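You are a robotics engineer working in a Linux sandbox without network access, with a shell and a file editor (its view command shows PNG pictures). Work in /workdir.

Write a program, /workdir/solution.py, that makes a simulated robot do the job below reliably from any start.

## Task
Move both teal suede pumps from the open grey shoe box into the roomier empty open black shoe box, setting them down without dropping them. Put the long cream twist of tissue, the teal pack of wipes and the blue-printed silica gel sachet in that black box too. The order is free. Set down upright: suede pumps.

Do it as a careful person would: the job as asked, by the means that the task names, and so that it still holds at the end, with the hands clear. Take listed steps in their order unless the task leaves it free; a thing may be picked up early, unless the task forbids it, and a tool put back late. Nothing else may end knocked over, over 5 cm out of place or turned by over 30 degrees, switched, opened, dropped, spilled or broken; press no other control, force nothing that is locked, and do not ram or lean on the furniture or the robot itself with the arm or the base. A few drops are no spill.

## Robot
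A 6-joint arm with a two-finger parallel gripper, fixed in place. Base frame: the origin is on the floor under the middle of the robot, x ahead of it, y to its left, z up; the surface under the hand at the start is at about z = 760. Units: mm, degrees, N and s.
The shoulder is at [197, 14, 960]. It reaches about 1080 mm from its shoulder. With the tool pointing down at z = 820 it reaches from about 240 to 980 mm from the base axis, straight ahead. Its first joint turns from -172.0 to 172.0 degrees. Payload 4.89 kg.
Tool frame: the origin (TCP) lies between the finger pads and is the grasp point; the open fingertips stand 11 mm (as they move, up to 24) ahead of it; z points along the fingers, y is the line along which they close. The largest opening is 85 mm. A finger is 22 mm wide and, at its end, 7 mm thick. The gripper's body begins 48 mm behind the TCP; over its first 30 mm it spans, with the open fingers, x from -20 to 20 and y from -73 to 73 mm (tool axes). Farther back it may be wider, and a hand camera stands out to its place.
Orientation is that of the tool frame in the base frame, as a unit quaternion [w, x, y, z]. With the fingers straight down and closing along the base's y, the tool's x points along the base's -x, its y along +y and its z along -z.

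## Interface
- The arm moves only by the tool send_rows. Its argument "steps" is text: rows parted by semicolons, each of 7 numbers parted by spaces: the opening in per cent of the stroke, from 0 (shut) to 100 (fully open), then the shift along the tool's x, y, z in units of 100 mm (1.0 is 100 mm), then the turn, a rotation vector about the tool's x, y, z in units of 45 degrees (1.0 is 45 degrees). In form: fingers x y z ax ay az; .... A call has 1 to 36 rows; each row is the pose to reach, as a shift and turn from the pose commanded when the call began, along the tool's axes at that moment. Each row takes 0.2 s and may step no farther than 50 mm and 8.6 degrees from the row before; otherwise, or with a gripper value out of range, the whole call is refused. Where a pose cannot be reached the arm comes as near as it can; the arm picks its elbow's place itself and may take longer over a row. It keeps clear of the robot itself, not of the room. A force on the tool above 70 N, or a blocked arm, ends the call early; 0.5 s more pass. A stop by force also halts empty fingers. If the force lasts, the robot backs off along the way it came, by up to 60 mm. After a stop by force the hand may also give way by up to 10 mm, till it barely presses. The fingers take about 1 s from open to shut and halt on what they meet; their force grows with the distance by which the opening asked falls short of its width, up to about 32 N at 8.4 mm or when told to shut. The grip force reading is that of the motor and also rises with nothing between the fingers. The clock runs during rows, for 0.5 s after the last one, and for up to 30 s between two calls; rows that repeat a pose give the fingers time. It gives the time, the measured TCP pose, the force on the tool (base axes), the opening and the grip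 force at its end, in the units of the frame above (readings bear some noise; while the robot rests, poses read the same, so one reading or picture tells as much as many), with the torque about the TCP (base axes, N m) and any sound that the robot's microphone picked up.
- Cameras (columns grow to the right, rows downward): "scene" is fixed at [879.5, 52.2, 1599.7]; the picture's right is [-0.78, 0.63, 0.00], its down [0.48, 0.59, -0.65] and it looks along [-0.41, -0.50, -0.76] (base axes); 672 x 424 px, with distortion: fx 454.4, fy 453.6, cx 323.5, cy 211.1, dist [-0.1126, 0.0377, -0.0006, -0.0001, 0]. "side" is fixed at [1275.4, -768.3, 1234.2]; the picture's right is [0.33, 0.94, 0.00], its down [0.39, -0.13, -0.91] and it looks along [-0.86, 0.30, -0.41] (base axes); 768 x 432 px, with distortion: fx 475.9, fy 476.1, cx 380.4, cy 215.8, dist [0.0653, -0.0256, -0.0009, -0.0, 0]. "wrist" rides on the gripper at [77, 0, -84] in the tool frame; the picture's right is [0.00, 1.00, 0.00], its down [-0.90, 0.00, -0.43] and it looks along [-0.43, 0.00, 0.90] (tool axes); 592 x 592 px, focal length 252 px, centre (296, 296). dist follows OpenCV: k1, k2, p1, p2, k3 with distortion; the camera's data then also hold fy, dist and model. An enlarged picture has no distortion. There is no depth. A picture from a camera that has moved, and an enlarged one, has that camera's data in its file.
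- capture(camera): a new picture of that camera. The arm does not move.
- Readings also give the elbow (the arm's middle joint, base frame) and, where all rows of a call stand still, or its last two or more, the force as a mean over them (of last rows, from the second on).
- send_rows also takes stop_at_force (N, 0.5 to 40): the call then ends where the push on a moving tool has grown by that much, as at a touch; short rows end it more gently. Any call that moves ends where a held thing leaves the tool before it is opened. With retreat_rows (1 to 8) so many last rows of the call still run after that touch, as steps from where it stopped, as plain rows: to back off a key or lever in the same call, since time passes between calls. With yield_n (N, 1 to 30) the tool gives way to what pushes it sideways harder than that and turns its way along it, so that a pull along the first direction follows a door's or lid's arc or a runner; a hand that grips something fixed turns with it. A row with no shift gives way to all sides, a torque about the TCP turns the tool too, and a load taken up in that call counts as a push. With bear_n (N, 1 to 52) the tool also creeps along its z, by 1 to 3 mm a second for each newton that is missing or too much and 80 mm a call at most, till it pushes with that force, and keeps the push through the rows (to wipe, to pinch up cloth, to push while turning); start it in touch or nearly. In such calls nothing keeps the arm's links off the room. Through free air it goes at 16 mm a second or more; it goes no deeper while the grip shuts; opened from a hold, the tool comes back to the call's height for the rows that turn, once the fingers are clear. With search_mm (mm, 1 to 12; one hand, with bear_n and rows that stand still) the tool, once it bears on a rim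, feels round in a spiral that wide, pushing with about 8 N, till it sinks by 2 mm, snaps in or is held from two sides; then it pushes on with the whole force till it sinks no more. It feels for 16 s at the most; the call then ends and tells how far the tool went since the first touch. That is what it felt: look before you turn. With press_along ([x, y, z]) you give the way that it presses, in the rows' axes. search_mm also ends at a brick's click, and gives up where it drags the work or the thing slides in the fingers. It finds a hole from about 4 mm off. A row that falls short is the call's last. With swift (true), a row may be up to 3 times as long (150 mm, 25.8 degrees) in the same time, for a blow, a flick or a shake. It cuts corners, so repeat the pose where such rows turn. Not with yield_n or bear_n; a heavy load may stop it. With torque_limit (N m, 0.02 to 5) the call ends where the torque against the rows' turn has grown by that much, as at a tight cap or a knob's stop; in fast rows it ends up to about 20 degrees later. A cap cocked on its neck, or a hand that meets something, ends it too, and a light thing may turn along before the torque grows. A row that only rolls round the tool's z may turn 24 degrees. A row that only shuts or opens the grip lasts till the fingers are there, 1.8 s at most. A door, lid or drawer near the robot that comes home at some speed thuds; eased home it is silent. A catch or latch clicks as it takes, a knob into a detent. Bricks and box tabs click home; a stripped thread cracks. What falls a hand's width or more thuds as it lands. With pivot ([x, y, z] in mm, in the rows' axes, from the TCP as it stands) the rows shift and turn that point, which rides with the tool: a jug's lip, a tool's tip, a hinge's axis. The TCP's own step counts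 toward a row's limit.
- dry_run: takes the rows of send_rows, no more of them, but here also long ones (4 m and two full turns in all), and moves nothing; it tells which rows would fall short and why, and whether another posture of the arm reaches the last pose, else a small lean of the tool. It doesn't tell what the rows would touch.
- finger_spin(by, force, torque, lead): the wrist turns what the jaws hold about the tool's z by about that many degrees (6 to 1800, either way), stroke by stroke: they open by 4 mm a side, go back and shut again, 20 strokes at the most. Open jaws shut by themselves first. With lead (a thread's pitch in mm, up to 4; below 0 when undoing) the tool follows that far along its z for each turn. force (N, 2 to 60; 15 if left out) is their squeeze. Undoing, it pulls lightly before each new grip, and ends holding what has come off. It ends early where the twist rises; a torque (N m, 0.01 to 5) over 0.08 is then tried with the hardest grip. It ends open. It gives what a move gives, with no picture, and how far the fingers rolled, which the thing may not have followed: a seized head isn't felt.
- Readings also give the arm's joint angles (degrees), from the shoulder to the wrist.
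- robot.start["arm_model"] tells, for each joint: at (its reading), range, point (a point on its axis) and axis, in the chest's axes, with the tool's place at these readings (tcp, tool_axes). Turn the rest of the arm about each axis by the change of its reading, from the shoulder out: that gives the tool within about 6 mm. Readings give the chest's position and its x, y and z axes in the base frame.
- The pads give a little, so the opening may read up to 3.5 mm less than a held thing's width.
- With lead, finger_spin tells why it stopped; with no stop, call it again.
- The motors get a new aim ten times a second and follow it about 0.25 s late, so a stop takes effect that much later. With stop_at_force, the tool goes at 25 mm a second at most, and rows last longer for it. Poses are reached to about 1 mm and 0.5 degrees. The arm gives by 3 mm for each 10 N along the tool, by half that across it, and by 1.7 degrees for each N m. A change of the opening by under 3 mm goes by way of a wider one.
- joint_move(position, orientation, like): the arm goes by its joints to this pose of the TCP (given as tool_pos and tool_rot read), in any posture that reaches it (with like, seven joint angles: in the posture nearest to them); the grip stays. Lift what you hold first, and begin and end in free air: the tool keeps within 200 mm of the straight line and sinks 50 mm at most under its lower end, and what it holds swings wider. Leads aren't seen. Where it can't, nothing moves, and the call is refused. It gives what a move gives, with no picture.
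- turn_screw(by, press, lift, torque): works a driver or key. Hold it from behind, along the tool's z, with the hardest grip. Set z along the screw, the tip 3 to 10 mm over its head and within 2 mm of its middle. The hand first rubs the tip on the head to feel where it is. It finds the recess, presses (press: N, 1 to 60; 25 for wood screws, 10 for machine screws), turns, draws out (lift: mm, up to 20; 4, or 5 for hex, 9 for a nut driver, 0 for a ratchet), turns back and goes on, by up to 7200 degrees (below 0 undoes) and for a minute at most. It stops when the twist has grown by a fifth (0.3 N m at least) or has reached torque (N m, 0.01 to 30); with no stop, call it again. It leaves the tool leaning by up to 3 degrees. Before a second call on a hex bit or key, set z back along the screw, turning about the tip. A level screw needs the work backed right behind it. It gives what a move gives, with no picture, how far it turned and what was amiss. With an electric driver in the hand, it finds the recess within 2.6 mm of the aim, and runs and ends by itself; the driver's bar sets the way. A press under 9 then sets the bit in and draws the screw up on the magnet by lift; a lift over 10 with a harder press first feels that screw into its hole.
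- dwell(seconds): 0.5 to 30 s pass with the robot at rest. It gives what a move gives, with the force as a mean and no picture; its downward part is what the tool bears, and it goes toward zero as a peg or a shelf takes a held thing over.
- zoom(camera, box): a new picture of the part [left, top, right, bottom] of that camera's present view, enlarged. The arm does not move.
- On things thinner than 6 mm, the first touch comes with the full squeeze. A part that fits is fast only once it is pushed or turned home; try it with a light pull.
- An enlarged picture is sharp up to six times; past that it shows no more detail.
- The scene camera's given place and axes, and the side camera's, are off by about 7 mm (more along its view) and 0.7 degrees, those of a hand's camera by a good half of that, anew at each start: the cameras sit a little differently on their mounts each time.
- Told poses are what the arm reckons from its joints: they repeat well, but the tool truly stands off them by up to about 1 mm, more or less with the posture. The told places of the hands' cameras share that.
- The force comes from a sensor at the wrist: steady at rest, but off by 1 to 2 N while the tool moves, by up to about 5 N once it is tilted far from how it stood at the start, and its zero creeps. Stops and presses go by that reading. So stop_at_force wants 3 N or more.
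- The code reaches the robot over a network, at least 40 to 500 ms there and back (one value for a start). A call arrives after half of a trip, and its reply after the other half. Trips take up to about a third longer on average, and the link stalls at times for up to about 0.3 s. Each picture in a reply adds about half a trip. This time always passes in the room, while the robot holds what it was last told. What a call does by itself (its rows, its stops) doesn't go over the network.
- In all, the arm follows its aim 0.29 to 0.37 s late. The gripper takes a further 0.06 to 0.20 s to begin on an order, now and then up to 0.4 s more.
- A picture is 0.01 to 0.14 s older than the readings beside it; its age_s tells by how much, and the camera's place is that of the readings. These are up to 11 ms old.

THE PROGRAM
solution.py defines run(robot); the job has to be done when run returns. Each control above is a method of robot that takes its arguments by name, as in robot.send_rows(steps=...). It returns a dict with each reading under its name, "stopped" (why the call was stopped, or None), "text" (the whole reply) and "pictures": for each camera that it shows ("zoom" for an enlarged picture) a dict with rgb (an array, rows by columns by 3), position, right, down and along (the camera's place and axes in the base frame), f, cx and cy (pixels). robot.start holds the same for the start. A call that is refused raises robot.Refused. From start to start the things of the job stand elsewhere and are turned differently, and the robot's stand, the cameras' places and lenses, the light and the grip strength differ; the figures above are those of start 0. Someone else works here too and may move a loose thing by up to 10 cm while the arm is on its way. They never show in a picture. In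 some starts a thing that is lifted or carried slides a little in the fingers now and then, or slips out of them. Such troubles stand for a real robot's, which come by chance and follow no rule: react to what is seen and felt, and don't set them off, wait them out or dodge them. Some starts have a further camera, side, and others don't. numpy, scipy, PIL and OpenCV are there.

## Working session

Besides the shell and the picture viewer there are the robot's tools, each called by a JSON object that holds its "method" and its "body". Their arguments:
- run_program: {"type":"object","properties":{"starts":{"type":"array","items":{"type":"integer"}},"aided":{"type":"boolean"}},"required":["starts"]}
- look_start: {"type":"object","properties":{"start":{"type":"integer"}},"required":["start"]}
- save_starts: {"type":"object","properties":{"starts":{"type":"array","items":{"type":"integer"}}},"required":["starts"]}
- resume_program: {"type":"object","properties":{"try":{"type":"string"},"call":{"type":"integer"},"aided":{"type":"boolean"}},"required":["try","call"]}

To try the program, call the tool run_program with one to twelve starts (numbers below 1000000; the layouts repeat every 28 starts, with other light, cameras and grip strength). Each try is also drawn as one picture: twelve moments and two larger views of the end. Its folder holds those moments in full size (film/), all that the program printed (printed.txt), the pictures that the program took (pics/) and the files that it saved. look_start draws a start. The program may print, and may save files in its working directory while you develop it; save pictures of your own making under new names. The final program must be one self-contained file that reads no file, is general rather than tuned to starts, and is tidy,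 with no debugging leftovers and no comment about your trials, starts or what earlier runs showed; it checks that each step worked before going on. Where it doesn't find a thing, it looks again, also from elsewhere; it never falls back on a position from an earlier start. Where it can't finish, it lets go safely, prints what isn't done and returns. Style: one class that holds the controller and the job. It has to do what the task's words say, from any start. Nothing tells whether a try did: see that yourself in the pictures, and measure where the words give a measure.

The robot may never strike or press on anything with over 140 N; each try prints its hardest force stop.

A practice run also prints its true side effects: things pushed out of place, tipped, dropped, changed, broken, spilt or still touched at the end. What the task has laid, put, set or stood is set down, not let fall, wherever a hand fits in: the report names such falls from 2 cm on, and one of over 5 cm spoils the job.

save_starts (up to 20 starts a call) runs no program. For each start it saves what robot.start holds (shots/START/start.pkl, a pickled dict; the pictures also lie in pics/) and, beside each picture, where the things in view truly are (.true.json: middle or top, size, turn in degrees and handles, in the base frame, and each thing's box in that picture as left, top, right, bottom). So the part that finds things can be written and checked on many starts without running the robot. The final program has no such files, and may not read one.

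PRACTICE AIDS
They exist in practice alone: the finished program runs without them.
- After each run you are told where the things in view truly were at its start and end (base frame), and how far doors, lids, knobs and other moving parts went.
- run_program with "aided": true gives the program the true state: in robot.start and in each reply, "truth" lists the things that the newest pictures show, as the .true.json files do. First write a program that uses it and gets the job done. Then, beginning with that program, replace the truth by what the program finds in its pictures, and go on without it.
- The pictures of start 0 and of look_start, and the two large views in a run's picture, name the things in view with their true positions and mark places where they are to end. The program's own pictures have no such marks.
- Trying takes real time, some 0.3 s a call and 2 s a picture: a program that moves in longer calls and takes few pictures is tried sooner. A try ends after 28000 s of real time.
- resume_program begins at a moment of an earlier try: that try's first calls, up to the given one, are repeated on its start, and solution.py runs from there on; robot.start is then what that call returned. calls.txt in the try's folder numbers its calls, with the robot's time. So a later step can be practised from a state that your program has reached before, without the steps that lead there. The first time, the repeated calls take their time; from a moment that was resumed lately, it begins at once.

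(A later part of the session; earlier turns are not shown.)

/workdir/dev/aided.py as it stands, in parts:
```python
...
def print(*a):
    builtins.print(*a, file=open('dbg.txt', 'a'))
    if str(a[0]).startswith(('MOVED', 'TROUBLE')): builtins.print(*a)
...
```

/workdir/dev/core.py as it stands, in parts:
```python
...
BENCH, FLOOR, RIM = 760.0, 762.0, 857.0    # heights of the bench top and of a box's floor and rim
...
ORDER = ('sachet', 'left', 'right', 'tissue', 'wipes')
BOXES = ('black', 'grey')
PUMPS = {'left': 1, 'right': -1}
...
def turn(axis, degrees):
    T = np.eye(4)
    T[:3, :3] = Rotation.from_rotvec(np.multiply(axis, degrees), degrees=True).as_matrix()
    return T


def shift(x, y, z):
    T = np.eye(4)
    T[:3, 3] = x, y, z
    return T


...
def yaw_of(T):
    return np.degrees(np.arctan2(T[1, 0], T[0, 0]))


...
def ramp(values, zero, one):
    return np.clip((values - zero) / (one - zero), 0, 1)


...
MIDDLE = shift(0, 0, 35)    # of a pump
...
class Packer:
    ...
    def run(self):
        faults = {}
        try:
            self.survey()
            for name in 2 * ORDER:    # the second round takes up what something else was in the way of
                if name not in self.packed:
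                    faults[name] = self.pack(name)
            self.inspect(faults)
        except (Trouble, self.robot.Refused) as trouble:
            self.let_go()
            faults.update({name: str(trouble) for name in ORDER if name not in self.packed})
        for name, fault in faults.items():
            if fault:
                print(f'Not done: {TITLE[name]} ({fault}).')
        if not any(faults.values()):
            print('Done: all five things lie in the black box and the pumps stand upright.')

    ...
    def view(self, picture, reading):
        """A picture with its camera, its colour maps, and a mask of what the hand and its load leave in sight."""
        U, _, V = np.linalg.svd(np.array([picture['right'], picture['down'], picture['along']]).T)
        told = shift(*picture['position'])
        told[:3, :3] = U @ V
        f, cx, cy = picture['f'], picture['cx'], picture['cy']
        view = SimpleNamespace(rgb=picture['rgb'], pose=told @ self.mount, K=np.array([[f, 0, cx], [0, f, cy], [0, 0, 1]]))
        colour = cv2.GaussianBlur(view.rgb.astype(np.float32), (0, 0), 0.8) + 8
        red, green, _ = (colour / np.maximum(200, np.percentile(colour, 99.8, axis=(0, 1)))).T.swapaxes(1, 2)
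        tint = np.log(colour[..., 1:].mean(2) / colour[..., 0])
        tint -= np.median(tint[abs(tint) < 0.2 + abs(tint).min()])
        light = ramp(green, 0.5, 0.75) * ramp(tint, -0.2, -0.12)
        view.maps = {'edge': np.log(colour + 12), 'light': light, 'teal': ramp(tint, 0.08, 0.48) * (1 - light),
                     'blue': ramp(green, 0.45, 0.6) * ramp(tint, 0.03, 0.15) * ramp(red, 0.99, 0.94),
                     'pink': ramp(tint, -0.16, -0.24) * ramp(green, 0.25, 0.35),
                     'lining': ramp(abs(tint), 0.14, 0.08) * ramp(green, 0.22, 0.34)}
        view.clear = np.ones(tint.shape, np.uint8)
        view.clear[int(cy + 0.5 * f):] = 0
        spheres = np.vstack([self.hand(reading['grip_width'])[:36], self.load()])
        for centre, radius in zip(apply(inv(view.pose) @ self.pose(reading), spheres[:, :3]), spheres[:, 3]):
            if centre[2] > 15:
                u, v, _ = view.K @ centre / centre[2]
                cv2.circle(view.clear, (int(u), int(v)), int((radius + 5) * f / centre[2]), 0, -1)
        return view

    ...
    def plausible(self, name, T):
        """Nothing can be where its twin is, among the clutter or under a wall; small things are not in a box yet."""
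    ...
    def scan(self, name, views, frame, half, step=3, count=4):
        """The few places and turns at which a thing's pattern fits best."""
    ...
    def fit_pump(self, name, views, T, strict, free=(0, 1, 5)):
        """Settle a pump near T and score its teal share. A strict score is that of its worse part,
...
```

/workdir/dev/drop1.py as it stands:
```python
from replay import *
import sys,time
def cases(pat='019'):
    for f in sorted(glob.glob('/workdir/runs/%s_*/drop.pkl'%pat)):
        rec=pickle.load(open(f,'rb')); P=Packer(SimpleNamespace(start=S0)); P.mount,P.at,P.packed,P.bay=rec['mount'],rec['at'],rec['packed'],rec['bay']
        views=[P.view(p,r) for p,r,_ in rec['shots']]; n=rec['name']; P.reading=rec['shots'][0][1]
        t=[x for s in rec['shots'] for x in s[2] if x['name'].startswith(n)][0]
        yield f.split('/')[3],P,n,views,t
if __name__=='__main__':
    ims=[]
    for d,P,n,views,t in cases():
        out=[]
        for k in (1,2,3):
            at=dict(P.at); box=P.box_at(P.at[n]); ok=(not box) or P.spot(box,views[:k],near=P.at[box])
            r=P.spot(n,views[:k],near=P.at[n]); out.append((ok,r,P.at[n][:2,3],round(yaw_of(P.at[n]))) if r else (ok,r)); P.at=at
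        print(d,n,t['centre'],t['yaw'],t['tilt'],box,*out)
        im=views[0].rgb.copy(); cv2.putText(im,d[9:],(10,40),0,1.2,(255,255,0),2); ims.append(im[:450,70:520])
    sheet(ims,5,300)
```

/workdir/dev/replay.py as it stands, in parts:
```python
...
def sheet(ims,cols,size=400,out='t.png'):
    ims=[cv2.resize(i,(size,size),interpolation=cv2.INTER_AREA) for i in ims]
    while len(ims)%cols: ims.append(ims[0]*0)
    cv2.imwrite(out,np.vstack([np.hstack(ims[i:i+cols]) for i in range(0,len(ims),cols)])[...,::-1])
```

```bash
cd /workdir/dev && sed -n 640,960p core.py
```

```text
                u, v, _ = view.K @ centre / centre[2]
                cv2.circle(view.clear, (int(u), int(v)), int((radius + 5) * f / centre[2]), 0, -1)
        return view

    def calibrate(self, views):
        """Correct the camera's mount so that rays to the same spots meet, and meet on the bench where it is bare."""
        features = []
        for view in views:
            grey = cv2.createCLAHE(3, (4, 4)).apply(cv2.cvtColor(view.rgb, cv2.COLOR_RGB2GRAY))
            sift = cv2.SIFT_create(contrastThreshold=0.015, enable_precise_upscale=True)
            points, marks = sift.detectAndCompute(grey, cv2.erode(view.clear, np.ones((15, 15))))
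            rays = np.array([(*p.pt, 1) for p in points]) @ inv(view.K).T
            features.append((rays / norm(rays, axis=1, keepdims=True), marks))
        pairs = np.array([(i, j, *features[i][0][best.queryIdx], *features[j][0][best.trainIdx])
                          for i, j in itertools.combinations(range(len(views)), 2)
                          for best, second in cv2.BFMatcher().knnMatch(features[i][1], features[j][1], k=2)
                          if best.distance < 0.8 * second.distance])
        told = np.array([view.pose for view in views])

        def meet(x):
            A, B = (told @ shift(*x[:3]) @ turn(x[3:], 1))[pairs[:, :2].astype(int).T]
            a, b = (np.einsum('nij,nj->ni', C[:, :3, :3], rays) for C, rays in ((A, pairs[:, 2:5]), (B, pairs[:, 5:])))
            normal, base = np.cross(a, b), B[:, :3, 3] - A[:, :3, 3]
            sine = norm(normal, axis=1) + 1e-9
            along_a, along_b = ((np.cross(base, ray) * normal).sum(1) / sine ** 2 for ray in (b, a))
            miss = (normal * base).sum(1) / sine / (np.hypot(along_a, along_b) + 1e-9) * views[0].K[0, 0]
            return miss, A[:, 2, 3] + a[:, 2] * along_a - BENCH, sine

        def residuals(x):
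            miss, height, sine = meet(x)
            return np.r_[miss, 0.4 * (height * sine)[on_bench], x / (20, 20, 25, 2, 2, 2)]

        x = np.zeros(6)
        miss, height, sine = meet(x)
        pairs = pairs[(abs(miss) < 12) & (abs(height - 90) < 150) & (sine > 0.1)]
        on_bench = np.zeros(len(pairs), bool)
        for scale in (3, 1, 0.4, 0.4):
            x = least_squares(residuals, x, loss='cauchy', f_scale=scale).x
            miss, height, _ = meet(x)
            on_bench = (abs(miss) < 1) & (abs(height) < 8)
        if on_bench.sum() < 40:
            raise Trouble('the wrist camera could not be calibrated')
        self.mount = shift(*x[:3]) @ turn(x[3:], 1)
        for view in views:
            view.pose = view.pose @ self.mount

    def chart(self, views):
        """Find the bay: the unbroken stretch (along x) of bare pink bench and open boxes that lies
        between the stacks and begins at the mat's far edge (y = 0). Returns whether it was seen."""
        frame, half = self.whole_bench()
        bare = np.max([self.lay(view, view.maps['pink'] * view.clear, frame, half, 3) for view in views], axis=0)
        rows, columns = np.nonzero(cv2.morphologyEx(np.uint8(bare > 0.6), cv2.MORPH_OPEN, np.ones((6, 6))))
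        points = apply(frame, np.c_[columns * 3 - half, rows * 3 - half, 0 * rows])
        options = []
        for yaw in np.arange(-180, 0, 0.5) if len(rows) > 2000 else ():
            v = apply(turn(Z, -yaw), points)[:, 1]
            edge = np.percentile(v, 0.3)
            if edge > 400:
                options.append(((v < edge + 9).sum(), turn(Z, yaw) @ shift(0, edge, BENCH)))
        if not options:
            return False
        frame = max(options, key=lambda entry: entry[0])[1]
        u, v, _ = apply(inv(frame), points).T
        corners = apply(inv(frame), self.corners())[:, 0]
        u = np.sort(np.r_[u[v < 150], np.linspace(corners.min(), corners.max(), 50)])
        stretch = next(part for part in np.split(u, np.nonzero(np.diff(u) > 90)[0] + 1) if part[-1] >= corners.max())
        self.bay = SimpleNamespace(frame=frame, low=stretch[0] + 20, high=stretch[-1] - 20)
        return True

    def corners(self):
        return np.vstack([apply(self.at[box], np.array([(x, y, 0) for x in (-0.5, 0.5) for y in (-0.5, 0.5)]) * SIZE[box])
                          for box in BOXES])

    def whole_bench(self):
        return shift(*self.from_polar([660, -41, BENCH, 0, 0, 0])[:3, 3]), 570

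    # ---------------------------------------------------------------- recognising

    def spot(self, name, views, near=None):
        """Search near a place, or all over the bench, for a box or a thing; note it and say whether it was found."""
        frame, half = self.whole_bench() if near is None else (shift(*near[:2, 3], BENCH), 150 + SIZE[name][1] / 2)
        if name not in PUMPS:
            guesses = self.scan(name, views, frame, half) + [near] * (name in BOXES and near is not None)
            fits = [self.fit(name, views, T, True) for T in guesses]
        elif len(views) < 3:
            guesses = self.scan(name, views, frame @ shift(0, 0, FLOOR - BENCH), half)
            fits = [self.fit_pump(name, views, T, True) for T in guesses]
        else:    # three views also tell how high a pump lies and how it leans
            guesses = [T @ MIDDLE @ turn(Y, roll) @ inv(MIDDLE) for height in (0, 45) for roll in (0, -50, 50)
                       for T in self.scan(name, views, frame @ shift(0, 0, height), half)]
            fits = [self.fit_pump(name, views, T, True, range(6)) for T in guesses]
        least = 0.55 if name in PUMPS else 0.47 if name in BOXES else 0.42
        found = [(score, T) for score, T in fits if score > least and self.plausible(name, T)]
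        if not found:
            return False
        T = max(found, key=lambda entry: self.gain(name, views, entry[1]) if name in PUMPS else entry[0])[1]
        if name in BOXES and near is not None and norm((T - near)[:2, 3]) > 10:
            return False    # a box that has moved is only believed after a whole round of looks
        self.note(name, T)
        return True

    def confirm(self, name, views, slack=20):
        """Whether a box or thing is seen within `slack` mm of where it is believed to be."""
        T = self.at[name]
        ends = np.outer((-1, 1), Y) * SIZE[name][1] / 3
        for kind, least in {'sachet': (('light', 0.4), ('blue', 0.25)),
                            'wipes': (('light', 0.4), ('blue', 0.22))}.get(name, (('light', 0.4),)):
            score, seen = self.fit_pump(name, views, T, False) if name in PUMPS else self.fit(name, views, T, False, kind)
            if score > least and norm(apply(seen, ends) - apply(T, ends), axis=1).max() < slack:
                if name in PUMPS:
                    self.at[name] = seen
                return True
        return False

    def note(self, name, T):
        """Take a new pose; a box keeps its sense of direction and takes along what is in it."""
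        if name in BOXES and name in self.at:
            old = self.at[name]
            T = T if T[:3, 1] @ old[:3, 1] > 0 else T @ turn(Z, 180)
            for thing in ORDER:
                if thing in self.at and thing != self.held and self.box_at(self.at[thing]) == name:
                    self.at[thing] = T @ inv(old) @ self.at[thing]
        self.at[name] = T

    def plausible(self, name, T):
        """Nothing can be where its twin is, among the clutter or under a wall; small things are not in a box yet."""
        box = self.box_at(T)
        if name in BOXES:
            return name == 'black' or box != 'black'
        if name in PUMPS and any(norm((T - self.at[twin])[:3, 3]) < 25 for twin in set(PUMPS) & self.packed - {name}):
            return False
        room = self.gap(np.array([[*T[:2, 3], T[2, 3] + 50, 0]]), self.obstacles(skip=ORDER))[0]
        return room > 0 and T[2, 3] > BENCH - 15 and (name in PUMPS or not box)

    @staticmethod
    def lay(view, image, frame, half, step):
        """The image as it falls on a square of the frame's xy plane: rows along y, columns along x."""
        count = int(2 * half / step) + 1
        H = view.K @ (inv(view.pose) @ frame)[:3] @ [[step, 0, -half], [0, step, -half], [0, 0, 0], [0, 0, 1]]
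        laid = cv2.warpPerspective(image, H, (count, count), flags=cv2.INTER_LINEAR | cv2.WARP_INVERSE_MAP)
        laid[np.add.outer(H[2, 1] * np.arange(count), H[2, 0] * np.arange(count)) + H[2, 2] < 20] = 0
        return laid

    def fuse(self, views, kind, frame, half, step):
        """Mean of one kind of map over the views, from -1 to 1. Edges are complex: twice their direction."""
        total = count = 0
        for view in views:
            laid = self.lay(view, view.maps[kind], frame, half, step)
            seen = cv2.erode(self.lay(view, view.clear, frame, half, step), np.ones((3, 3))).astype(np.float32)
            if kind == 'edge':
                slope = (cv2.Sobel(laid, -1, 1, 0) + 1j * cv2.Sobel(laid, -1, 0, 1)) / (8 * step)
                laid = (slope ** 2).sum(2) / ((abs(slope) ** 2).sum(2) + 0.0005)
            else:
                laid = 2 * laid - 1
            total, count = total + laid * seen, count + seen
        return ndimage.gaussian_filter(total / np.maximum(count, 1 + (len(views) > 3)), 1.5 / step + 0.3), count > 0

    @staticmethod
    def pattern(name, kind='light'):
        """What a thing looks like from above: parts of (kind of map, height, points, +1 or -1)."""
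        a, b, c = np.array(SIZE[name]) / 2
        if name in PUMPS:
            vamp = np.vstack([VAMP[2:7].mean(1), VAMP[2:7, 1], [(0, 108, 0)]]) * (PUMPS[name], 1, 1)
            insole = np.array([(x, y, 0) for x in (-8, 8) for y in range(-90, 20, 15)])
            return [('teal', 22, vamp, 1), ('teal', 60, COUNTER[2:9].reshape(-1, 3), 1), ('teal', 30, insole, -1)]
        if name in BOXES:
            run = np.linspace(-0.94, 0.94, 48)
            return ([('edge', 2 * c, np.outer(run, b * Y) + side * (a - 2) * X, 1) for side in (-1, 1)]
                    + [('edge', 2 * c, np.outer(run, a * X) + side * (b - 2) * Y, -1) for side in (-1, 1)])
        P = np.array([(x, y, 0) for x in np.arange(-48.75, 50, 2.5) for y in np.arange(-98.75, 100, 2.5)])
        x, y, power = P[:, 0], P[:, 1], 12 if name == 'sachet' else 3
        inset = 4 if (name, kind) == ('sachet', 'blue') else 0
        inside = lambda grown: (abs(x) / (a + grown - inset)) ** power + (abs(y) / (b + grown - inset)) ** power < 1
        ring, flank = inside(9) & ~inside(1), abs(x) / a > abs(y) / b
        return ([(kind, c, P[inside(-1) & (x * i > 0) & (y * j > 0)], 1) for i in (-1, 1) for j in (-1, 1)]
                + [(kind, c, P[ring & part], -1) for s in (-1, 1) for part in (flank & (x * s > 0), ~flank & (y * s > 0))])

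    def scan(self, name, views, frame, half, step=3, count=4):
        """The few places and turns at which a thing's pattern fits best."""
        parts, size = self.pattern(name), int(2 * half / step) + 1
        maps = {key: self.fuse(views, key[0], frame @ shift(0, 0, key[1]), half, step)[0] for key in {p[:2] for p in parts}}
        kernels = []
        for _, _, points, sign in parts:
            cells = np.round(points[:, 1::-1] / step).astype(int)
            kernels.append(np.zeros(2 * abs(cells).max(0) + 1, np.float32))
            np.add.at(kernels[-1], tuple((cells + abs(cells).max(0)).T), sign / len(points))
        span = 360 if name in PUMPS else 90 if name == 'sachet' else 180
        peaks = []
        for yaw in np.arange(0, span, 1.5 if name in BOXES else 5 if SIZE[name][1] > 100 else 10):
            M = cv2.getRotationMatrix2D((half / step, half / step), yaw, 1)
            phase = np.exp(-2j * np.radians(yaw)) if name in BOXES else 1
            turned = {key: cv2.warpAffine(np.float32((m * phase).real), M, (size, size)) for key, m in maps.items()}
            scores = np.array([cv2.filter2D(turned[part[:2]], -1, kernel, borderType=cv2.BORDER_CONSTANT)
                               for part, kernel in zip(parts, kernels)])
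            scores = scores.mean(0) + scores.min(0)
            for _ in range(count):
                _, score, _, (i, j) = cv2.minMaxLoc(scores)
                peaks.append((score, frame @ turn(Z, yaw) @ shift(i * step - half, j * step - half, 0)))
                cv2.circle(scores, (i, j), 40 // step, -2, -1)
        best = []
        for _, T in sorted(peaks, key=lambda entry: -entry[0]):
            if all(norm(T[:2, 3] - U[:2, 3]) > 40 or name in PUMPS and T[:3, 1] @ U[:3, 1] < 0 for U in best):
                best.append(T)
            if len(best) == count:
                break
        return best

    @staticmethod
    def climb(score, T, free, about=np.eye(4)):
        """The nearby pose with the best score; `free` picks from shifts along and turns about x, y, z of `about`."""
        def moved(values):
            p = np.zeros(6)
            p[list(free)] = values
            return T @ about @ shift(*p[:3]) @ turn(p[3:] * (1, 2, 1), 0.5) @ inv(about)

        values = np.zeros(len(free))
        for size in (5, 2):
            simplex = values + np.vstack([np.zeros(len(free)), size * np.eye(len(free))])
            values = minimize(lambda v: -score(moved(v)), values, method='Nelder-Mead',
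                              options={'initial_simplex': simplex, 'xatol': 0.2, 'fatol': np.inf}).x
        return moved(values)

    def fit(self, name, views, T, strict, kind='light'):
        """Settle a box's or small thing's pattern near T. A strict score needs every part of it to agree."""
        parts = self.pattern(name, kind)
        half, step = (SIZE[name][1] / 2 + 55, 2) if name in BOXES else (SIZE[name][1] / 2 + 30, 1)
        frame = T @ shift(0, 0, parts[0][1])
        field, seen = self.fuse(views, parts[0][0], frame, half, step)
        read = lambda image, D, P: ndimage.map_coordinates(image, (apply(D, P)[:, 1::-1].T + half) / step, order=1)
        shown = [(P[read(np.float32(seen), np.eye(4), P) > 0.99], sign, len(P)) for _, _, P, sign in parts]
        shown = [(P, sign) for P, sign, whole in shown if len(P) > 0.2 * whole]
        if len(shown) < (len(parts) if strict else 1):
            return 0, T

        def values(D):
            phase = np.exp(-2j * np.radians(yaw_of(D))) if name in BOXES else 1
            return [sign * (read(field, D, P) * phase).real for P, sign in shown]

        D = self.climb(lambda D: np.concatenate(values(D)).sum(), np.eye(4), (0, 1, 5))
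        means = np.array([v.mean() for v in values(D)])
        if not strict:
            signs = np.array([sign for _, sign in shown])
            groups = [means[signs == sign].mean() for sign in set(signs)]
            return min(groups) if name in BOXES else sum(groups) / 2, T @ D
        inside = np.vstack([P * 0.8 if name in BOXES else P for _, _, P, sign in parts if sign > 0 or name in BOXES])
        share = read(self.fuse(views, 'lining' if name in BOXES else 'blue', frame, half, step)[0], D, inside).mean() / 2 + 0.5
        if name in BOXES and share < 0.45 or name == 'tissue' and share > 0.3 or name == 'wipes' and share < 0.15:
            return 0, T
        return (means.mean() + means.min()) / 2, T @ D

    def overlap(self, name, views, T):
        """For a pump's vamp and counter drawn at T: the teal area that they cover and their own area (mm2)."""
        areas = np.zeros((2, 2))
        for k, view in itertools.product((0, 1), views):
            points = apply(inv(view.pose) @ T, (VAMP, COUNTER)[k] * (PUMPS[name], 1, 1)) @ view.K.T
            pixels, scale = points[..., :2] / np.maximum(points[..., 2:], 20), view.K[0, 0] / max(60, points[4, 1, 2])
            limit = np.array(view.clear.shape[::-1])
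            low = np.clip(pixels.min((0, 1)).astype(int) - 6, 0, limit - 2)
            high = np.clip(pixels.max((0, 1)).astype(int) + 6, low + 2, limit)
            fine = np.round(np.clip((pixels - low) * 2 + 0.5, -4000, 4000) * 16).astype(np.int32)
            drawn = np.zeros((high - low)[::-1] * 2, np.uint8)
            for a, b in zip(fine, fine[1:]):
                cv2.fillPoly(drawn, [np.array([a[0], a[1], b[1], b[0]])], 255, shift=4)
            cv2.polylines(drawn, [fine[:, 1].copy()], False, 255, max(1, round(7 * scale) - 1), shift=4)
            part = np.s_[low[1]:high[1], low[0]:high[0]]
            drawn = cv2.resize(drawn, None, fx=0.5, fy=0.5, interpolation=cv2.INTER_AREA) / (255 * scale ** 2)
            drawn *= view.clear[part]
            areas[k] += (drawn * view.maps['teal'][part]).sum(), drawn.sum()
        return areas / len(views)

    def gain(self, name, views, T):
        """Teal covered by a pump drawn at T, less a charge for all the area that it covers."""
        return self.overlap(name, views, T) @ (1, -0.45) @ (1, 1.5)

    def fit_pump(self, name, views, T, strict, free=(0, 1, 5)):
        """Settle a pump near T and score its teal share. A strict score is that of its worse part,
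        or 0 if the other pump of the pair fits better."""
        poses = {side: self.climb(lambda U: self.gain(side, views, U), T, free, MIDDLE)
                 for side in (PUMPS if strict else [name])}
        teal, area = self.overlap(name, views, poses[name]).T
        if not strict:
            return (teal / np.maximum(area, 200)).mean(), poses[name]
        better = max(poses, key=lambda side: self.gain(side, views, poses[side]))
        return (teal / np.maximum(area, (1500, 500))).min() * (better == name), poses[name]


def run(robot):
    Packer(robot).run()
```

```bash
cd /workdir/dev && ls && cat drop3.py && cat rag.py && cat inj_drop.py && cat mk.sh && cat wrap.py && cat replay.py
```

```text
aided.py
armov.py
ba.py
base.py
bay0.py
bay1.py
box.py
box2.py
cal.py
camvar.py
common.py
core.py
core_v1.py
core_v2.py
core_v3.py
data.py
dist.py
drag1.py
drag2.py
drop1.py
drop2.py
drop3.py
drop4.py
ex1.py
ex2.py
ex3.py
f0.txt
f1.txt
f2.txt
f3.txt
fake.py
gr.py
hold0.py
hold1.py
hold2.py
inj_droop.py
inj_drop.py
lining.py
logtile.py
low.py
m_scene0.png
m_scene1.png
m_scene2.png
m_side0.png
m_side1.png
m_side2.png
m_wrist0.png
m_wrist1.png
m_wrist2.png
mk.sh
mont.py
mounts.pkl
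offline.py
ov.py
pat.py
per.py
plantest.py
rag.py
replay.py
shoe.pkl
shoe.py
shoefit.py
show.sh
small0.py
summ.py
summ2.py
t.png
teal.py
tile.py
tri.py
v.py
wrap.py
from drop1 import *
for d,P,n,views,t in cases():
    t0=time.time(); r=P.spot(n,views,near=P.at[n]); T=P.at[n]
    print(d,n,t['centre'],t['yaw'],t['tilt'],'%.0fs'%(time.time()-t0),r,end=' ')
    if r:
        print(apply(T,(5.5*PUMPS[n],0,41)).round(),round(yaw_of(T)),round(tilt_of(T)),'home',P.is_home(n),end=' ')
        try:
            g=P.choose_grasp(n); print(g and (g.pose[:3,3].round(),round(tilt_of(T@g.pose@DOWN)),P.rate(T@g.pose,26,FLOOR,P.obstacles(skip=[n]))),end='')
        except Trouble as e: print(e,end='')
    print()
from replay import *
rows=[];ims=[]
for d in sorted(glob.glob('/workdir/runs/01[3458]_*')):
    R=Run(os.path.basename(d)); ns=R.looks('fit grey')
    if not ns: continue
    n=ns[0]; v=R.view(n); txt='\n'.join(R.lines[R.line[n]:R.line[n]+14])
    m=re.findall(r'fit_pump left \[1\] <[^>]*> True +=> \((\S+) (<[^>]*>)',txt)
    if not m: continue
    T=poses(max(m,key=lambda e:float(e[0]))[1])[0]
    c=cv2.GaussianBlur(v.rgb.astype(np.float32),(0,0),0.8)+8; gb=np.log(c[...,1]/c[...,2]); tint=np.log(c[...,1:].mean(2)/c[...,0]); gb0=np.median(gb[abs(tint)<0.2+abs(tint).min()])
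    q=apply(inv(v.pose)@T,[(-45,-130,30),(45,-130,30),(45,130,30),(-45,130,30)])@v.K.T; mask=cv2.fillPoly(np.zeros(gb.shape,np.uint8),[np.int32(q[:,:2]/q[:,2:])],1)
    t=(v.maps['teal']>0.6)&(v.clear>0); big=cv2.dilate(mask,np.ones((121,121)))
    print(os.path.basename(d)[9:].ljust(7),'%.2f'%gb0,'pump',np.percentile(gb[t&(mask>0)]-gb0,(1,10,50,90)),'other',np.percentile(gb[t&(big==0)]-gb0,(10,50,90)) if (t&(big==0)).sum()>50 else '',*[e[0] for e in m])


# ---- development only: let a held pump slip out once, at some point of the way
import pickle, os, random, re
_seed = int(re.findall(r'start(\d+)', os.getcwd())[-1]) if re.findall(r'start(\d+)', os.getcwd()) else int(time.time())
_rng = random.Random(_seed); _victim = ('left', 'right')[_seed % 2]; _phase = _rng.choice(['lift', 'carry', 'carry', 'lower', 'lower']); _done = []
_send = Packer.send
def _send2(self, poses, **o):
    if self.held == _victim and not _done and len(poses) > 4:
        d = poses[-1][:3, 3] - self.pose()[:3, 3]
        kind = 'carry' if np.hypot(*d[:2]) > 50 else 'lift' if d[2] > 0 else 'lower'
        if kind == _phase:
            _done.append(1); k = _rng.randint(2, int(len(poses) * (0.7 if kind == 'lower' else 1)) - 1); _send(self, poses[:k], **o)
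            print('DROP', _victim, kind, k, len(poses)); self.opening = 6.0
            self.robot.send_rows(steps=';'.join(['7.2 0 0 0 0 0 0'] * 3)); self.robot.send_rows(steps=';'.join(['10 0 0 0 0 0 0'] * 3)); self.opening = 0
            return _send(self, [self.pose()] * 4, **o)
    return _send(self, poses, **o)
Packer.send = _send2
_find = Packer.find
def _find2(self, name):
    if STOP and _done == [1] and name == _victim:
        _done.append(2); box = self.box_at(self.at[name]); shots = []
        for aside in (0, 70, -70):
            self.look_at(box or name, aside); r = self.robot.capture(camera='wrist')
            shots.append((r['pictures']['wrist'], {k: self.reading[k] for k in ('tool_pos', 'tool_rot', 'grip_width')}, r['truth']))
        pickle.dump(dict(name=name, at=self.at, packed=self.packed, mount=self.mount, bay=self.bay, shots=shots), open('drop.pkl', 'wb'))
        print([(x['centre'], x['yaw'], x['tilt']) for x in r['truth'] if x['name'].startswith(name)])
        if STOP: raise SystemExit
    return _find(self, name)
Packer.find = _find2
STOP = False
_run = run
def run(robot):
    try: _run(robot)
    except SystemExit: pass
#!/bin/bash
cd /workdir/dev; cat core.py wrap.py "$@" > ../solution.py


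# ---- development wrapper
import time, traceback
def _log(*a): print(*a, file=open('dbg.txt', 'a'))
def _short(v):
    if isinstance(v, np.ndarray) and v.shape == (4, 4): return '<%.0f %.0f %.0f y%.0f t%.0f>' % (*v[:3, 3], yaw_of(v), min(tilt_of(v), 180 - tilt_of(v)))
    if isinstance(v, tuple): return '(' + ' '.join(_short(x) for x in v) + ')'
    if isinstance(v, list): return '[%d]' % len(v)
    if isinstance(v, SimpleNamespace): return 'ns' if not hasattr(v, 'opening') else 'G%s o%d c%.1f' % (_short(v.pose), v.opening, v.cost)
    if isinstance(v, (float, np.floating)): return '%.2f' % v
    return str(v)
_depth = [0]
def _trace(name):
    f = getattr(Packer, name)
    def g(self, *a, **k):
        head = '  ' * _depth[0] + name + ' ' + ' '.join(_short(x) for x in a) + ' ' + ' '.join(f'{n}={_short(x)}' for n, x in k.items())
        big = name in ('pack', 'find', 'pick', 'place', 'let_go', 'drag', 'survey', 'inspect', 'right_up')
        if big: _log(head)
        _depth[0] += big
        try: r = f(self, *a, **k)
        except Exception as e:
            _log(head, 'RAISED', repr(e))
            if name in ('pick', 'place', 'find', 'survey'): print('T', name, a, e)
            raise
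        finally: _depth[0] -= big
        if name == 'send':
            q = self.reading; _log('  ' * _depth[0] + '.', q['time'], _short(a[0][-1]), '->', _short(self.pose()), 'F', q['ft_force'], 'w', q['grip_width'], (q['stopped'] or '')[:90].replace('the force on the tool changed by as much as was asked; the commanded pose now lies on', 'TOUCH'), [l for l in q['text'].split('\n') if 'sound' in l or 'heard' in l] or '')
        elif not big: _log(head, '=>', _short(r))
        return r
    setattr(Packer, name, g)
for _n in ('pack', 'find', 'pick', 'place', 'let_go', 'drag', 'survey', 'inspect', 'send', 'spot', 'confirm', 'fit', 'fit_pump', 'choose_grasp', 'lower'): _trace(_n)
_look = Packer.look
def _look2(self):
    self.n = getattr(self, 'n', 0) + 1; _log('  ' * _depth[0] + 'LOOK', self.n); return _look(self)
Packer.look = _look2
import glob, json, re, pickle, cv2, numpy as np, os
from core import *
np.set_printoptions(precision=2,suppress=True,linewidth=170)
S0=pickle.load(open('/workdir/shots/0/start.pkl','rb'))
def campose(p):
    U,_,V=np.linalg.svd(np.array([p['right'],p['down'],p['along']]).T); T=shift(*p['position']); T[:3,:3]=U@V; return T
def reading(T,w): return dict(tool_pos=T[:3,3],tool_rot=np.roll(Rotation.from_matrix(T[:3,:3]).as_quat(),1),grip_width=w)
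_P=Packer(SimpleNamespace(start=S0)); CAM=inv(_P.pose())@campose(S0['pictures']['wrist'])
class Run:
    def __init__(s,d):
        s.d=d='/workdir/runs/'+d; s.files=sorted(glob.glob(d+'/pics/*_wrist.png')); s.lines=open(d+'/dbg.txt').read().split('\n')
        s.width={0:85}; s.line={}; w=85
        for i,l in enumerate(s.lines):
            m=re.search(r'\] w ([\d.]+)',l)
            if m: w=float(m[1])
            m=re.search(r'LOOK (\d+)',l)
            if m: s.width[int(m[1])]=w; s.line[int(m[1])]=i
        s.P=Packer(SimpleNamespace(start=S0))
        if os.path.exists(d+'/mount.npy'): s.P.mount=np.load(d+'/mount.npy')
        else: s.P.calibrate([s.view(i) for i in range(6)]); np.save(d+'/mount.npy',s.P.mount)
    def view(s,n):
        p=json.load(open(s.files[n][:-3]+'json')); p=p.get('camera',p) if isinstance(p.get('camera'),dict) else p
        p['rgb']=cv2.imread(s.files[n])[...,::-1].copy()
        s.P.reading=reading(campose(p)@inv(CAM),s.width[n]); return s.P.view(p,s.P.reading)
    def after(s,n,k=1): return s.lines[s.line[n]+k].strip()
    def looks(s,pat): return [n for n in s.line if re.search(pat,' '.join(l.strip() for l in s.lines[s.line[n]+1:s.line[n]+4]).split('LOOK')[0])]
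def poses(l): return [flat(*map(float,m)) for m in re.findall(r'<(-?\d+) (-?\d+) (-?\d+) y(-?\d+) t-?\d+>',l)]
def draw(v,name,T,col=(255,255,0)):
    im=v.rgb.copy()
    for part in (VAMP,COUNTER):
        q=apply(inv(v.pose)@T,part*(PUMPS[name],1,1))@v.K.T; q=(q[...,:2]/np.maximum(q[...,2:],20)).astype(np.int32)
        for k in (0,1): cv2.polylines(im,[q[:,k].copy()],False,col,1)
    return im
def sheet(ims,cols,size=400,out='t.png'):
    ims=[cv2.resize(i,(size,size),interpolation=cv2.INTER_AREA) for i in ims]
    while len(ims)%cols: ims.append(ims[0]*0)
    cv2.imwrite(out,np.vstack([np.hstack(ims[i:i+cols]) for i in range(0,len(ims),cols)])[...,::-1])
```

```bash
cd /workdir/dev && diff core_v3.py core.py; cat drop4.py; ls ../runs; cat summ2.py
```

```text
80a81
> MIDDLE = shift(0, 0, 35)    # of a pump
92a94
>         self.upset = set()         # things whose handling went wrong, so that they may lean
152a155
>                 self.upset.add(name)
186,187c189,190
<         self.travel(self.hover(target, T[2, 3]))
<         if self.line(shift(0, 0, 45) @ target, 5, stop_at_force=6):
---
>         self.travel(self.hover(target))
>         if self.line(T @ shift(0, 0, 45) @ grasp.pose, 5, stop_at_force=6):
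208c211
<         if self.line(self.hover(target, T[2, 3]), 12):
---
>         if self.line(self.hover(target), 12):
226a230
>                 self.upset.discard(name)
252c256
<                 self.travel(self.hover(self.origin, self.at[self.held][2, 3]))
---
>                 self.travel(self.hover(self.origin))
343c347
<             taking = self.rate(T @ grasp.pose, grasp.opening, T[2, 3], blocks)
---
>             taking = self.rate(T @ grasp.pose, grasp.opening, FLOOR, blocks)
354c358
<     def hover(self, T, bottom):
---
>     def hover(self, T, bottom=FLOOR):
600a605
>         may_lean = name in PUMPS and (name in self.upset or box != 'grey')
603c608
<             if box and not self.spot(box, views, near=self.at[box]):
---
>             if box and not self.spot(box, views, near=self.at[box]) and not may_lean:
605c610,612
<             if name == box or box == 'black' and self.confirm(name, views) or self.spot(name, views, near=self.at[name]):
---
>             if name == box or box == 'black' and not (may_lean and name in self.upset) and self.confirm(name, views):
>                 return True
>             if (len(views) == 3 or not may_lean) and self.spot(name, views, near=self.at[name]):
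714,719c721,732
<         found = []
<         guesses = self.scan(name, views, frame @ shift(0, 0, (FLOOR - BENCH) * (name in PUMPS)), half)
<         for T in guesses + [near] * (name in BOXES and near is not None):
<             score, T = (self.fit_pump if name in PUMPS else self.fit)(name, views, T, True)
<             if score > (0.55 if name in PUMPS else 0.47 if name in BOXES else 0.42) and self.plausible(name, T):
<                 found.append((score, T))
---
>         if name not in PUMPS:
>             guesses = self.scan(name, views, frame, half) + [near] * (name in BOXES and near is not None)
>             fits = [self.fit(name, views, T, True) for T in guesses]
>         elif len(views) < 3:
>             guesses = self.scan(name, views, frame @ shift(0, 0, FLOOR - BENCH), half)
>             fits = [self.fit_pump(name, views, T, True) for T in guesses]
>         else:    # three views also tell how high a pump lies and how it leans
>             guesses = [T @ MIDDLE @ turn(Y, roll) @ inv(MIDDLE) for height in (0, 45) for roll in (0, -50, 50)
>                        for T in self.scan(name, views, frame @ shift(0, 0, height), half)]
>             fits = [self.fit_pump(name, views, T, True, range(6)) for T in guesses]
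>         least = 0.55 if name in PUMPS else 0.47 if name in BOXES else 0.42
>         found = [(score, T) for score, T in fits if score > least and self.plausible(name, T)]
722c735
<         T = max(found, key=lambda entry: entry[0])[1]
---
>         T = max(found, key=lambda entry: self.gain(name, views, entry[1]) if name in PUMPS else entry[0])[1]
752c765
<         """A box cannot stand in the other box, nor can a thing lie among the clutter or under a wall."""
---
>         """Nothing can be where its twin is, among the clutter or under a wall; small things are not in a box yet."""
756,757c769,772
<         return self.gap(np.array([[*T[:2, 3], BENCH + 50, 0]]), self.obstacles(skip=ORDER))[0] > 0 and (
<             name in PUMPS or not box)
---
>         if name in PUMPS and any(norm((T - self.at[twin])[:3, 3]) < 25 for twin in set(PUMPS) & self.packed - {name}):
>             return False
>         room = self.gap(np.array([[*T[:2, 3], T[2, 3] + 50, 0]]), self.obstacles(skip=ORDER))[0]
>         return room > 0 and T[2, 3] > BENCH - 15 and (name in PUMPS or not box)
895c910,914
<     def fit_pump(self, name, views, T, strict, free=(0, 1, 5), about=shift(0, 0, 35)):
---
>     def gain(self, name, views, T):
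>         """Teal covered by a pump drawn at T, less a charge for all the area that it covers."""
>         return self.overlap(name, views, T) @ (1, -0.45) @ (1, 1.5)
> 
>     def fit_pump(self, name, views, T, strict, free=(0, 1, 5)):
898,906c917,923
<         fits = {}
<         for side in PUMPS if strict else [name]:
<             gain = lambda U: self.overlap(side, views, U) @ (1, -0.45) @ (1, 1.5)
<             pose = self.climb(gain, T, free, about)
<             fits[side] = gain(pose), pose
<         T = fits[name][1]
<         teal, area = self.overlap(name, views, T).T
<         shares = teal / np.maximum(area, 200)
<         return (shares.min() * (max(fits, key=lambda side: fits[side][0]) == name) if strict else shares.mean()), T
---
>         poses = {side: self.climb(lambda U: self.gain(side, views, U), T, free, MIDDLE)
>                  for side in (PUMPS if strict else [name])}
>         teal, area = self.overlap(name, views, poses[name]).T
>         if not strict:
>             return (teal / np.maximum(area, 200)).mean(), poses[name]
>         better = max(poses, key=lambda side: self.gain(side, views, poses[side]))
>         return (teal / np.maximum(area, (1500, 500))).min() * (better == name), poses[name]
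from drop1 import *
f=Packer.fit_pump
def g(s,n,v,T,st,free=(0,1,5)):
    r=f(s,n,v,T,st,free)
    if r[0]>0.55 and s.plausible(n,r[1]): o=s.overlap(n,v,r[1]); L.append((round(r[0],2),round(o@(1,-.45)@(1,1.5)),o[:,1].round(),apply(r[1],(0,0,41)).round(),round(yaw_of(r[1])),round(tilt_of(r[1]))))
    return r
Packer.fit_pump=g
for d,P,n,views,t in cases():
    if d[9:] not in ('1','7','6','9'): continue
    L=[]; P.spot(n,views,near=P.at[n]); print(d,t['centre'],t['yaw'],t['tilt'])
    for l in sorted(L,key=lambda e:-e[0])[:7]: print('  ',*l)
003_start0
004_start6
005_start6
006_start0
007_start0
008_start0
009_start1
009_start12
009_start14
009_start2
009_start26
009_start3
009_start7
009_start9
010_start100
010_start101
010_start102
010_start103
010_start104
010_start105
010_start106
010_start107
010_start109
010_start111
010_start120
010_start122
011_start28
011_start29
011_start32
012_start27010
012_start340037
012_start5432
012_start56004
012_start71200
012_start918291
013_start1045
013_start12350
013_start150001
013_start203
013_start333338
013_start40023
013_start486
013_start500012
013_start765439
013_start7776
013_start88885
013_start999981
014_start31
014_start36
014_start39
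014_start43
014_start44
014_start45
014_start47
014_start49
014_start50
014_start53
014_start55
014_start57
015_start2000
015_start3001
015_start4002
015_start5003
015_start65
015_start67
015_start75
015_start81
016_start0
016_start5003
017_start0
017_start14
017_start5003
017_start9
018_start268853
018_start376951
018_start556792
018_start654159
018_start684704
018_start724985
018_start776839
018_start778820
018_start834824
018_start883388
018_start968127
018_start989230
019_start0
019_start1
019_start12
019_start14
019_start2
019_start29
019_start3
019_start6
019_start7
019_start9
020_start0
020_start12
020_start14
020_start2
020_start3
020_start6
import sys,glob,re,numpy as np
for d in sorted(glob.glob('/workdir/runs/%s_*'%sys.argv[1])):
    t=open(d+'/dbg.txt').read(); out=[]
    for n in ('sachet','tissue','wipes'):
        P=[(float(a),float(b)) for s,a,b in re.findall(r'fit %s \[\d\] <[^>]*> (?:strict=)?True +=> \((0\.[5-9]\d) <(-?\d+) (-?\d+)'%n,t)]
        out.append('%s %.0f'%(n[0],np.ptp(P,axis=0).max() if P else -1))
    print(d[14:].ljust(16),*out,'| early',*re.findall(r'lower <[^>]*> .*=> (\S+)',t),'| w',*re.findall(r'w ([\d.]+) .*\n +lower',t), '| snd' if re.search(r"\['",t) else '')
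```

```bash
cd /workdir/dev && cat drop1.py; cat fake.py; for d in ../runs/020_*; do echo $d; cat $d/printed.txt | cut -c1-200; done
```

```text
from replay import *
import sys,time
def cases(pat='019'):
    for f in sorted(glob.glob('/workdir/runs/%s_*/drop.pkl'%pat)):
        rec=pickle.load(open(f,'rb')); P=Packer(SimpleNamespace(start=S0)); P.mount,P.at,P.packed,P.bay=rec['mount'],rec['at'],rec['packed'],rec['bay']
        views=[P.view(p,r) for p,r,_ in rec['shots']]; n=rec['name']; P.reading=rec['shots'][0][1]
        t=[x for s in rec['shots'] for x in s[2] if x['name'].startswith(n)][0]
        yield f.split('/')[3],P,n,views,t
if __name__=='__main__':
    ims=[]
    for d,P,n,views,t in cases():
        out=[]
        for k in (1,2,3):
            at=dict(P.at); box=P.box_at(P.at[n]); ok=(not box) or P.spot(box,views[:k],near=P.at[box])
            r=P.spot(n,views[:k],near=P.at[n]); out.append((ok,r,P.at[n][:2,3],round(yaw_of(P.at[n]))) if r else (ok,r)); P.at=at
        print(d,n,t['centre'],t['yaw'],t['tilt'],box,*out)
        im=views[0].rgb.copy(); cv2.putText(im,d[9:],(10,40),0,1.2,(255,255,0),2); ims.append(im[:450,70:520])
    sheet(ims,5,300)
"""Kinematic dry runs of the planner with true places; reports true clearance to the stacks."""
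import sys, common, core, io, contextlib
from core import *
np.set_printoptions(precision=0,suppress=True)
N={'left suede pump':'left','right suede pump':'right','tissue twist':'tissue','sealed wipes pack':'wipes','silica gel sachet':'sachet','leather pump box':'black'}
class Refused(Exception): pass
class Fake(Packer):
    def setup(s,layout,rng):
        tr=common.truth(layout); o=np.array(tr['left suede pump']['centre'][:2])-(572,-668); s.true={}
        for k,n in N.items():
            t=tr[k]; s.true[n]=flat(*t['centre'][:2],762 if n in PUMPS else 760,t['yaw']+(90 if n in('tissue','wipes') else 0))@shift(-5.5*PUMPS.get(n,0),0,0)
        s.true['grey']=flat(557+o[0],-693+o[1],760,49)
        s.stacks=[(flat(x+o[0],y+o[1],760,-135),(a,b,h-760)) for x,y,a,b,h in((315,-879,100,148,1119),(923,-281,96,146,940),(1063,-140,96,146,1030),(813,-694,20,20,886))]
        s.frame=flat(0,0,760,-135); A=apply(inv(s.frame),[b[0][:3,3] for b in s.stacks[:2]]); s.frame=s.frame@shift(0,A[:,1].mean()-145+39,0)
        s.ends=A[1,0]+95,A[0,0]-95; s.worst=np.full(2,999.); s.notes=[]; s.wh=['','']
        if rng is not None:
            for n in ('black','sachet','tissue','wipes'):
                if n=='black' and rng.random()<0.5: continue
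                for _ in range(200):
                    d=rng.uniform(-100,100,2); T=shift(*d,0)@s.true[n]@turn(Z,rng.uniform(-15,15))
                    a,b,_=np.array(SIZE[n])/2; pts=apply(T,[(x,y,20) for x in np.linspace(-a,a,12) for y in np.linspace(-b,b,16)])
                    others=s.stacks+[(U,np.array(SIZE[m])*(.5,.5,20)) for m,U in s.true.items() if m!=n]
                    v=apply(inv(s.frame),pts)[:,1]
                    if norm(d)<100 and s.gap(np.c_[pts,0*v],others).min()>8 and v.min()>-290 and v.max()<(300 if n=='black' else 0): s.true[n]=T; break
    def send(s,poses,**o):
        stop=o.get('stop_at_force') and norm(poses[-1][:3,3]-poses[0][:3,3])/len(poses)<1.6 and len(poses)>5 and poses[-1][2,3]<poses[0][2,3]-5
        if stop: poses=poses[:min(10,len(poses)*2//3)]
        w=GRIPPED[s.name] if s.opening==0 else s.opening
        for T in poses:
            if not s.reachable(T,0): s.notes.append('unreachable')
            sp=np.vstack([s.hand(w),s.load()]); sp[:,:3]=apply(T,sp[:,:3])
            g=np.array([s.gap(sp,s.stacks).min(),s.gap(s.arm(T).spheres,s.stacks).min()])
            for k in (0,1):
                if g[k]<s.worst[k]: s.worst[k]=g[k]; s.wh[k]=s.name
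        T=poses[-1]; s.reading=dict(tool_pos=T[:3,3],tool_rot=np.roll(Rotation.from_matrix(T[:3,:3]).as_quat(),1),grip_width=w,stopped=None)
        return bool(stop)
    name='sachet'
    def pack(s,n): s.name=n; return super().pack(n)
    def look(s): return None
    def view(s,*a): return None
    def calibrate(s,v): pass
    def memorise(s,v): pass
    def feel_hold(s,v): return False
    def chart(s,v):
        u=apply(inv(s.frame),s.corners())[:,0]; s.bay=SimpleNamespace(frame=s.frame,low=s.ends[0]+10,high=s.ends[1]); return True
    def spot(s,n,views,near=None):
        if n not in s.at or n not in BOXES: s.at[n]=s.true[n]
        return True
    def confirm(s,n,views,slack=20): return True
    def release(s,place): s.true[s.held]=place; super().release(place)
    def drag(s,n): s.notes.append('drag '+n); super().drag(n); s.true[n]=s.at[n]
    def lower(s,t,depth=0): s.line(t,5); return 0
    def let_go(s): s.notes.append('LETGO '+s.name+' '+str(sys.exc_info()[1])); super().let_go()
    def choose_grasp(s,n):
        g=super().choose_grasp(n)
        if g and n in PUMPS: s.notes.append('%s%+d%s%d'%(n[0],np.sign(g.pose[0,3]),'f' if g.pose[1,0]<0 else 't',round(tilt_of(g.pose@DOWN))))
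        return g
if __name__=='__main__':
  for layout in range(28):
    for seed in eval(sys.argv[1]):
        P=Fake(SimpleNamespace(start=common.start(layout),Refused=Refused)); P.setup(layout,None if seed is None else np.random.default_rng([seed,layout]))
        f=io.StringIO()
        with contextlib.redirect_stdout(f): P.run()
        bad=not f.getvalue().startswith('Done')
        if seed is None or bad or P.worst.min()<8 or any('LETGO' in n or 'unreach' in n for n in P.notes):
            print(layout,seed,P.worst,*P.wh,'|',*dict.fromkeys(P.notes),f.getvalue().replace('\n',' ') if bad else '',flush=True)
../runs/020_start0
DROP left lower 15 36
T place ('left',) it slipped out of the fingers
Done: all five things lie in the black box and the pumps stand upright.
../runs/020_start12
DROP left lower 10 33
T place ('left',) it slipped out of the fingers
Done: all five things lie in the black box and the pumps stand upright.
../runs/020_start14
DROP left lift 11 13
T pick ('left',) it slipped out of the fingers
Done: all five things lie in the black box and the pumps stand upright.
../runs/020_start2
DROP left lift 3 11
T pick ('left',) it slipped out of the fingers
Done: all five things lie in the black box and the pumps stand upright.
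../runs/020_start3
DROP right carry 11 15
T place ('right',) it slipped out of the fingers
T pick ('right',) the hand cannot reach its place in the box
Done: all five things lie in the black box and the pumps stand upright.
../runs/020_start6
DROP left lower 4 37
T place ('left',) it slipped out of the fingers
T place ('tissue',) the hand cannot reach its place in the box
T place ('tissue',) the hand cannot reach its place in the box
T place ('tissue',) the hand cannot reach its place in the box
T pick ('tissue',) the hand cannot reach its place in the box
T pick ('tissue',) the hand cannot reach its place in the box
T pick ('tissue',) the hand cannot reach its place in the box
Not done: pack of wipes (it was not found).
```

```bash
cd /workdir/dev && python - <<'E'
s=open('core.py').read()
old=s[s.index("        elif len(views) < 3:\n"):s.index("        least = 0.55 if name in PUMPS")]
new='''        else:
            guesses = [(view, T) for view in views for T in self.scan(name, [view], shift(0, 0, FLOOR - BENCH) @ frame, half)
                       if self.plausible(name, T)]
            if near is None or len(views) < 3:
                fits = [self.fit_pump(name, [view], T, True) for view, T in guesses]
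            else:    # three close views also tell how high a pump lies and how it leans
                fits = [self.fit_pump(name, views, T @ MIDDLE @ turn(Y, roll) @ inv(MIDDLE), True, range(6))
                        for _, T in guesses for roll in (0, -50, 50)]
'''
s=s.replace(old,new)
old=s[s.index("        tint = np.log(colour[..., 1:].mean(2)"):s.index("                     'blue': ramp(green, 0.45")]
new='''        tint, hue = np.log(colour[..., 1:].mean(2) / colour[..., 0]), np.log(colour[..., 1] / colour[..., 2])
        neutral = abs(tint) < 0.2 + abs(tint).min()
        tint, hue = tint - np.median(tint[neutral]), hue - np.median(hue[neutral])
        light = ramp(green, 0.5, 0.75) * ramp(tint, -0.2, -0.12)
        view.maps = {'edge': np.log(colour + 12), 'light': light,
                     'teal': ramp(tint, 0.08, 0.48) * ramp(hue, -0.5, -0.32) * (1 - light),
'''
s=s.replace(old,new)
s=s.replace('''            for name in 2 * ORDER:    # the second round takes up what something else was in the way of
                if name not in self.packed:''','''            for name in 2 * ORDER[:3] + 2 * ORDER[3:] + ORDER[:1]:    # one thing may have been in the way of another
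                if name not in self.packed:''')
open('core.py','w').write(s)
E
python drop3.py
```

```text
019_start0 left [799.0, -435.0, 803.0] 28.0 0 20s True [ 799. -435.  804.] 28 1 home False (array([-26., -82.,  70.]), 14, np.float64(1.6337335098476053))
019_start1 right [591.0, -494.0, 842.0] 77.0 55 32s True [ 585. -496.  841.] 70 61 home False None
019_start12 left [829.0, -486.0, 803.0] 18.0 0 15s True [ 829. -487.  803.] 18 0 home False None
019_start14 left [584.0, -689.0, 813.0] 36.0 10 25s True [ 584. -687.  813.] 36 10 home False (array([-26., -82.,  70.]), 21, 12.0)
019_start2 left [543.0, -712.0, 805.0] 50.0 4 26s True [ 543. -712.  805.] 50 4 home False (array([-26., -81.,  71.]), 19, np.float64(10.972765441103018))
019_start29 right [621.0, -420.0, 803.0] 128.0 0 22s True [ 622. -420.  802.] 128 2 home True (array([-26., -86.,  68.]), 2, 12.0)
019_start3 right [599.0, -547.0, 803.0] -121.0 1 9s False 
019_start6 left [797.0, -438.0, 839.0] 34.0 21 10s False 
019_start7 right [614.0, -610.0, 798.0] -154.0 70 28s False 
019_start9 right [632.0, -473.0, 803.0] -118.0 0 23s True [ 632. -473.  800.] -118 1 home True (array([-26., -86.,  68.]), 1, np.float64(10.351725086460892))
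```

```bash
cd /workdir/dev && cat > drop5.py <<'E'
from drop1 import *
ims=[]
for d,P,n,views,t in cases():
    if d[9:] not in ('3','6'): continue
    near=P.at[n]; frame,half=shift(*near[:2,3],FLOOR),150+125
    print(d,t['centre'],t['yaw'],t['tilt'],near[:3,3],{k:(v[:2,3].round(),round(yaw_of(v))) for k,v in P.at.items() if k in BOXES})
    for v in views:
        G=P.scan(n,[v],frame,half)
        print('  ',[(T[:2,3].round(),round(yaw_of(T)),P.plausible(n,T)) for T in G])
        ims.append(v.rgb)
    for v in views: ims.append(np.uint8(np.dstack([v.maps['teal']*v.clear]*3)*255))
sheet(ims,6,280)
E
python drop5.py
```

```text
019_start3 [599.0, -547.0, 803.0] -121.0 1 [ 706.52 -460.64  762.  ] {'black': (array([ 777., -354.]), 43), 'grey': (array([ 556., -623.]), 49)}
   [(array([ 803., -327.]), 40, False), (array([ 839., -368.]), -125, True), (array([ 845., -260.]), -50, np.False_), (array([ 812., -211.]), -40, np.False_)]
   [(array([ 801., -325.]), 40, False), (array([ 847., -262.]), -50, np.False_), (array([ 756., -187.]), 0, np.False_), (array([ 570., -534.]), 70, True)]
   [(array([ 803., -327.]), 40, False), (array([ 847., -377.]), -125, True), (array([ 805., -205.]), -40, np.False_), (array([ 704., -640.]), 45, True)]
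019_start6 [797.0, -438.0, 839.0] 34.0 21 [ 763.63 -367.73  762.  ] {'black': (array([ 739., -389.]), 42), 'grey': (array([ 518., -659.]), 49)}
   [(array([ 789., -330.]), 160, True), (array([ 829., -296.]), -40, np.False_), (array([ 859., -328.]), -65, np.False_), (array([ 964., -547.]), 130, np.False_)]
   [(array([ 789., -330.]), 160, True), (array([ 831., -298.]), -45, np.False_), (array([ 878., -338.]), -75, np.False_), (array([ 960., -445.]), -20, np.False_)]
   [(array([ 786., -329.]), 160, True), (array([ 815., -281.]), -25, np.False_), (array([ 852., -314.]), -55, np.False_), (array([ 879., -344.]), -75, np.False_)]
```

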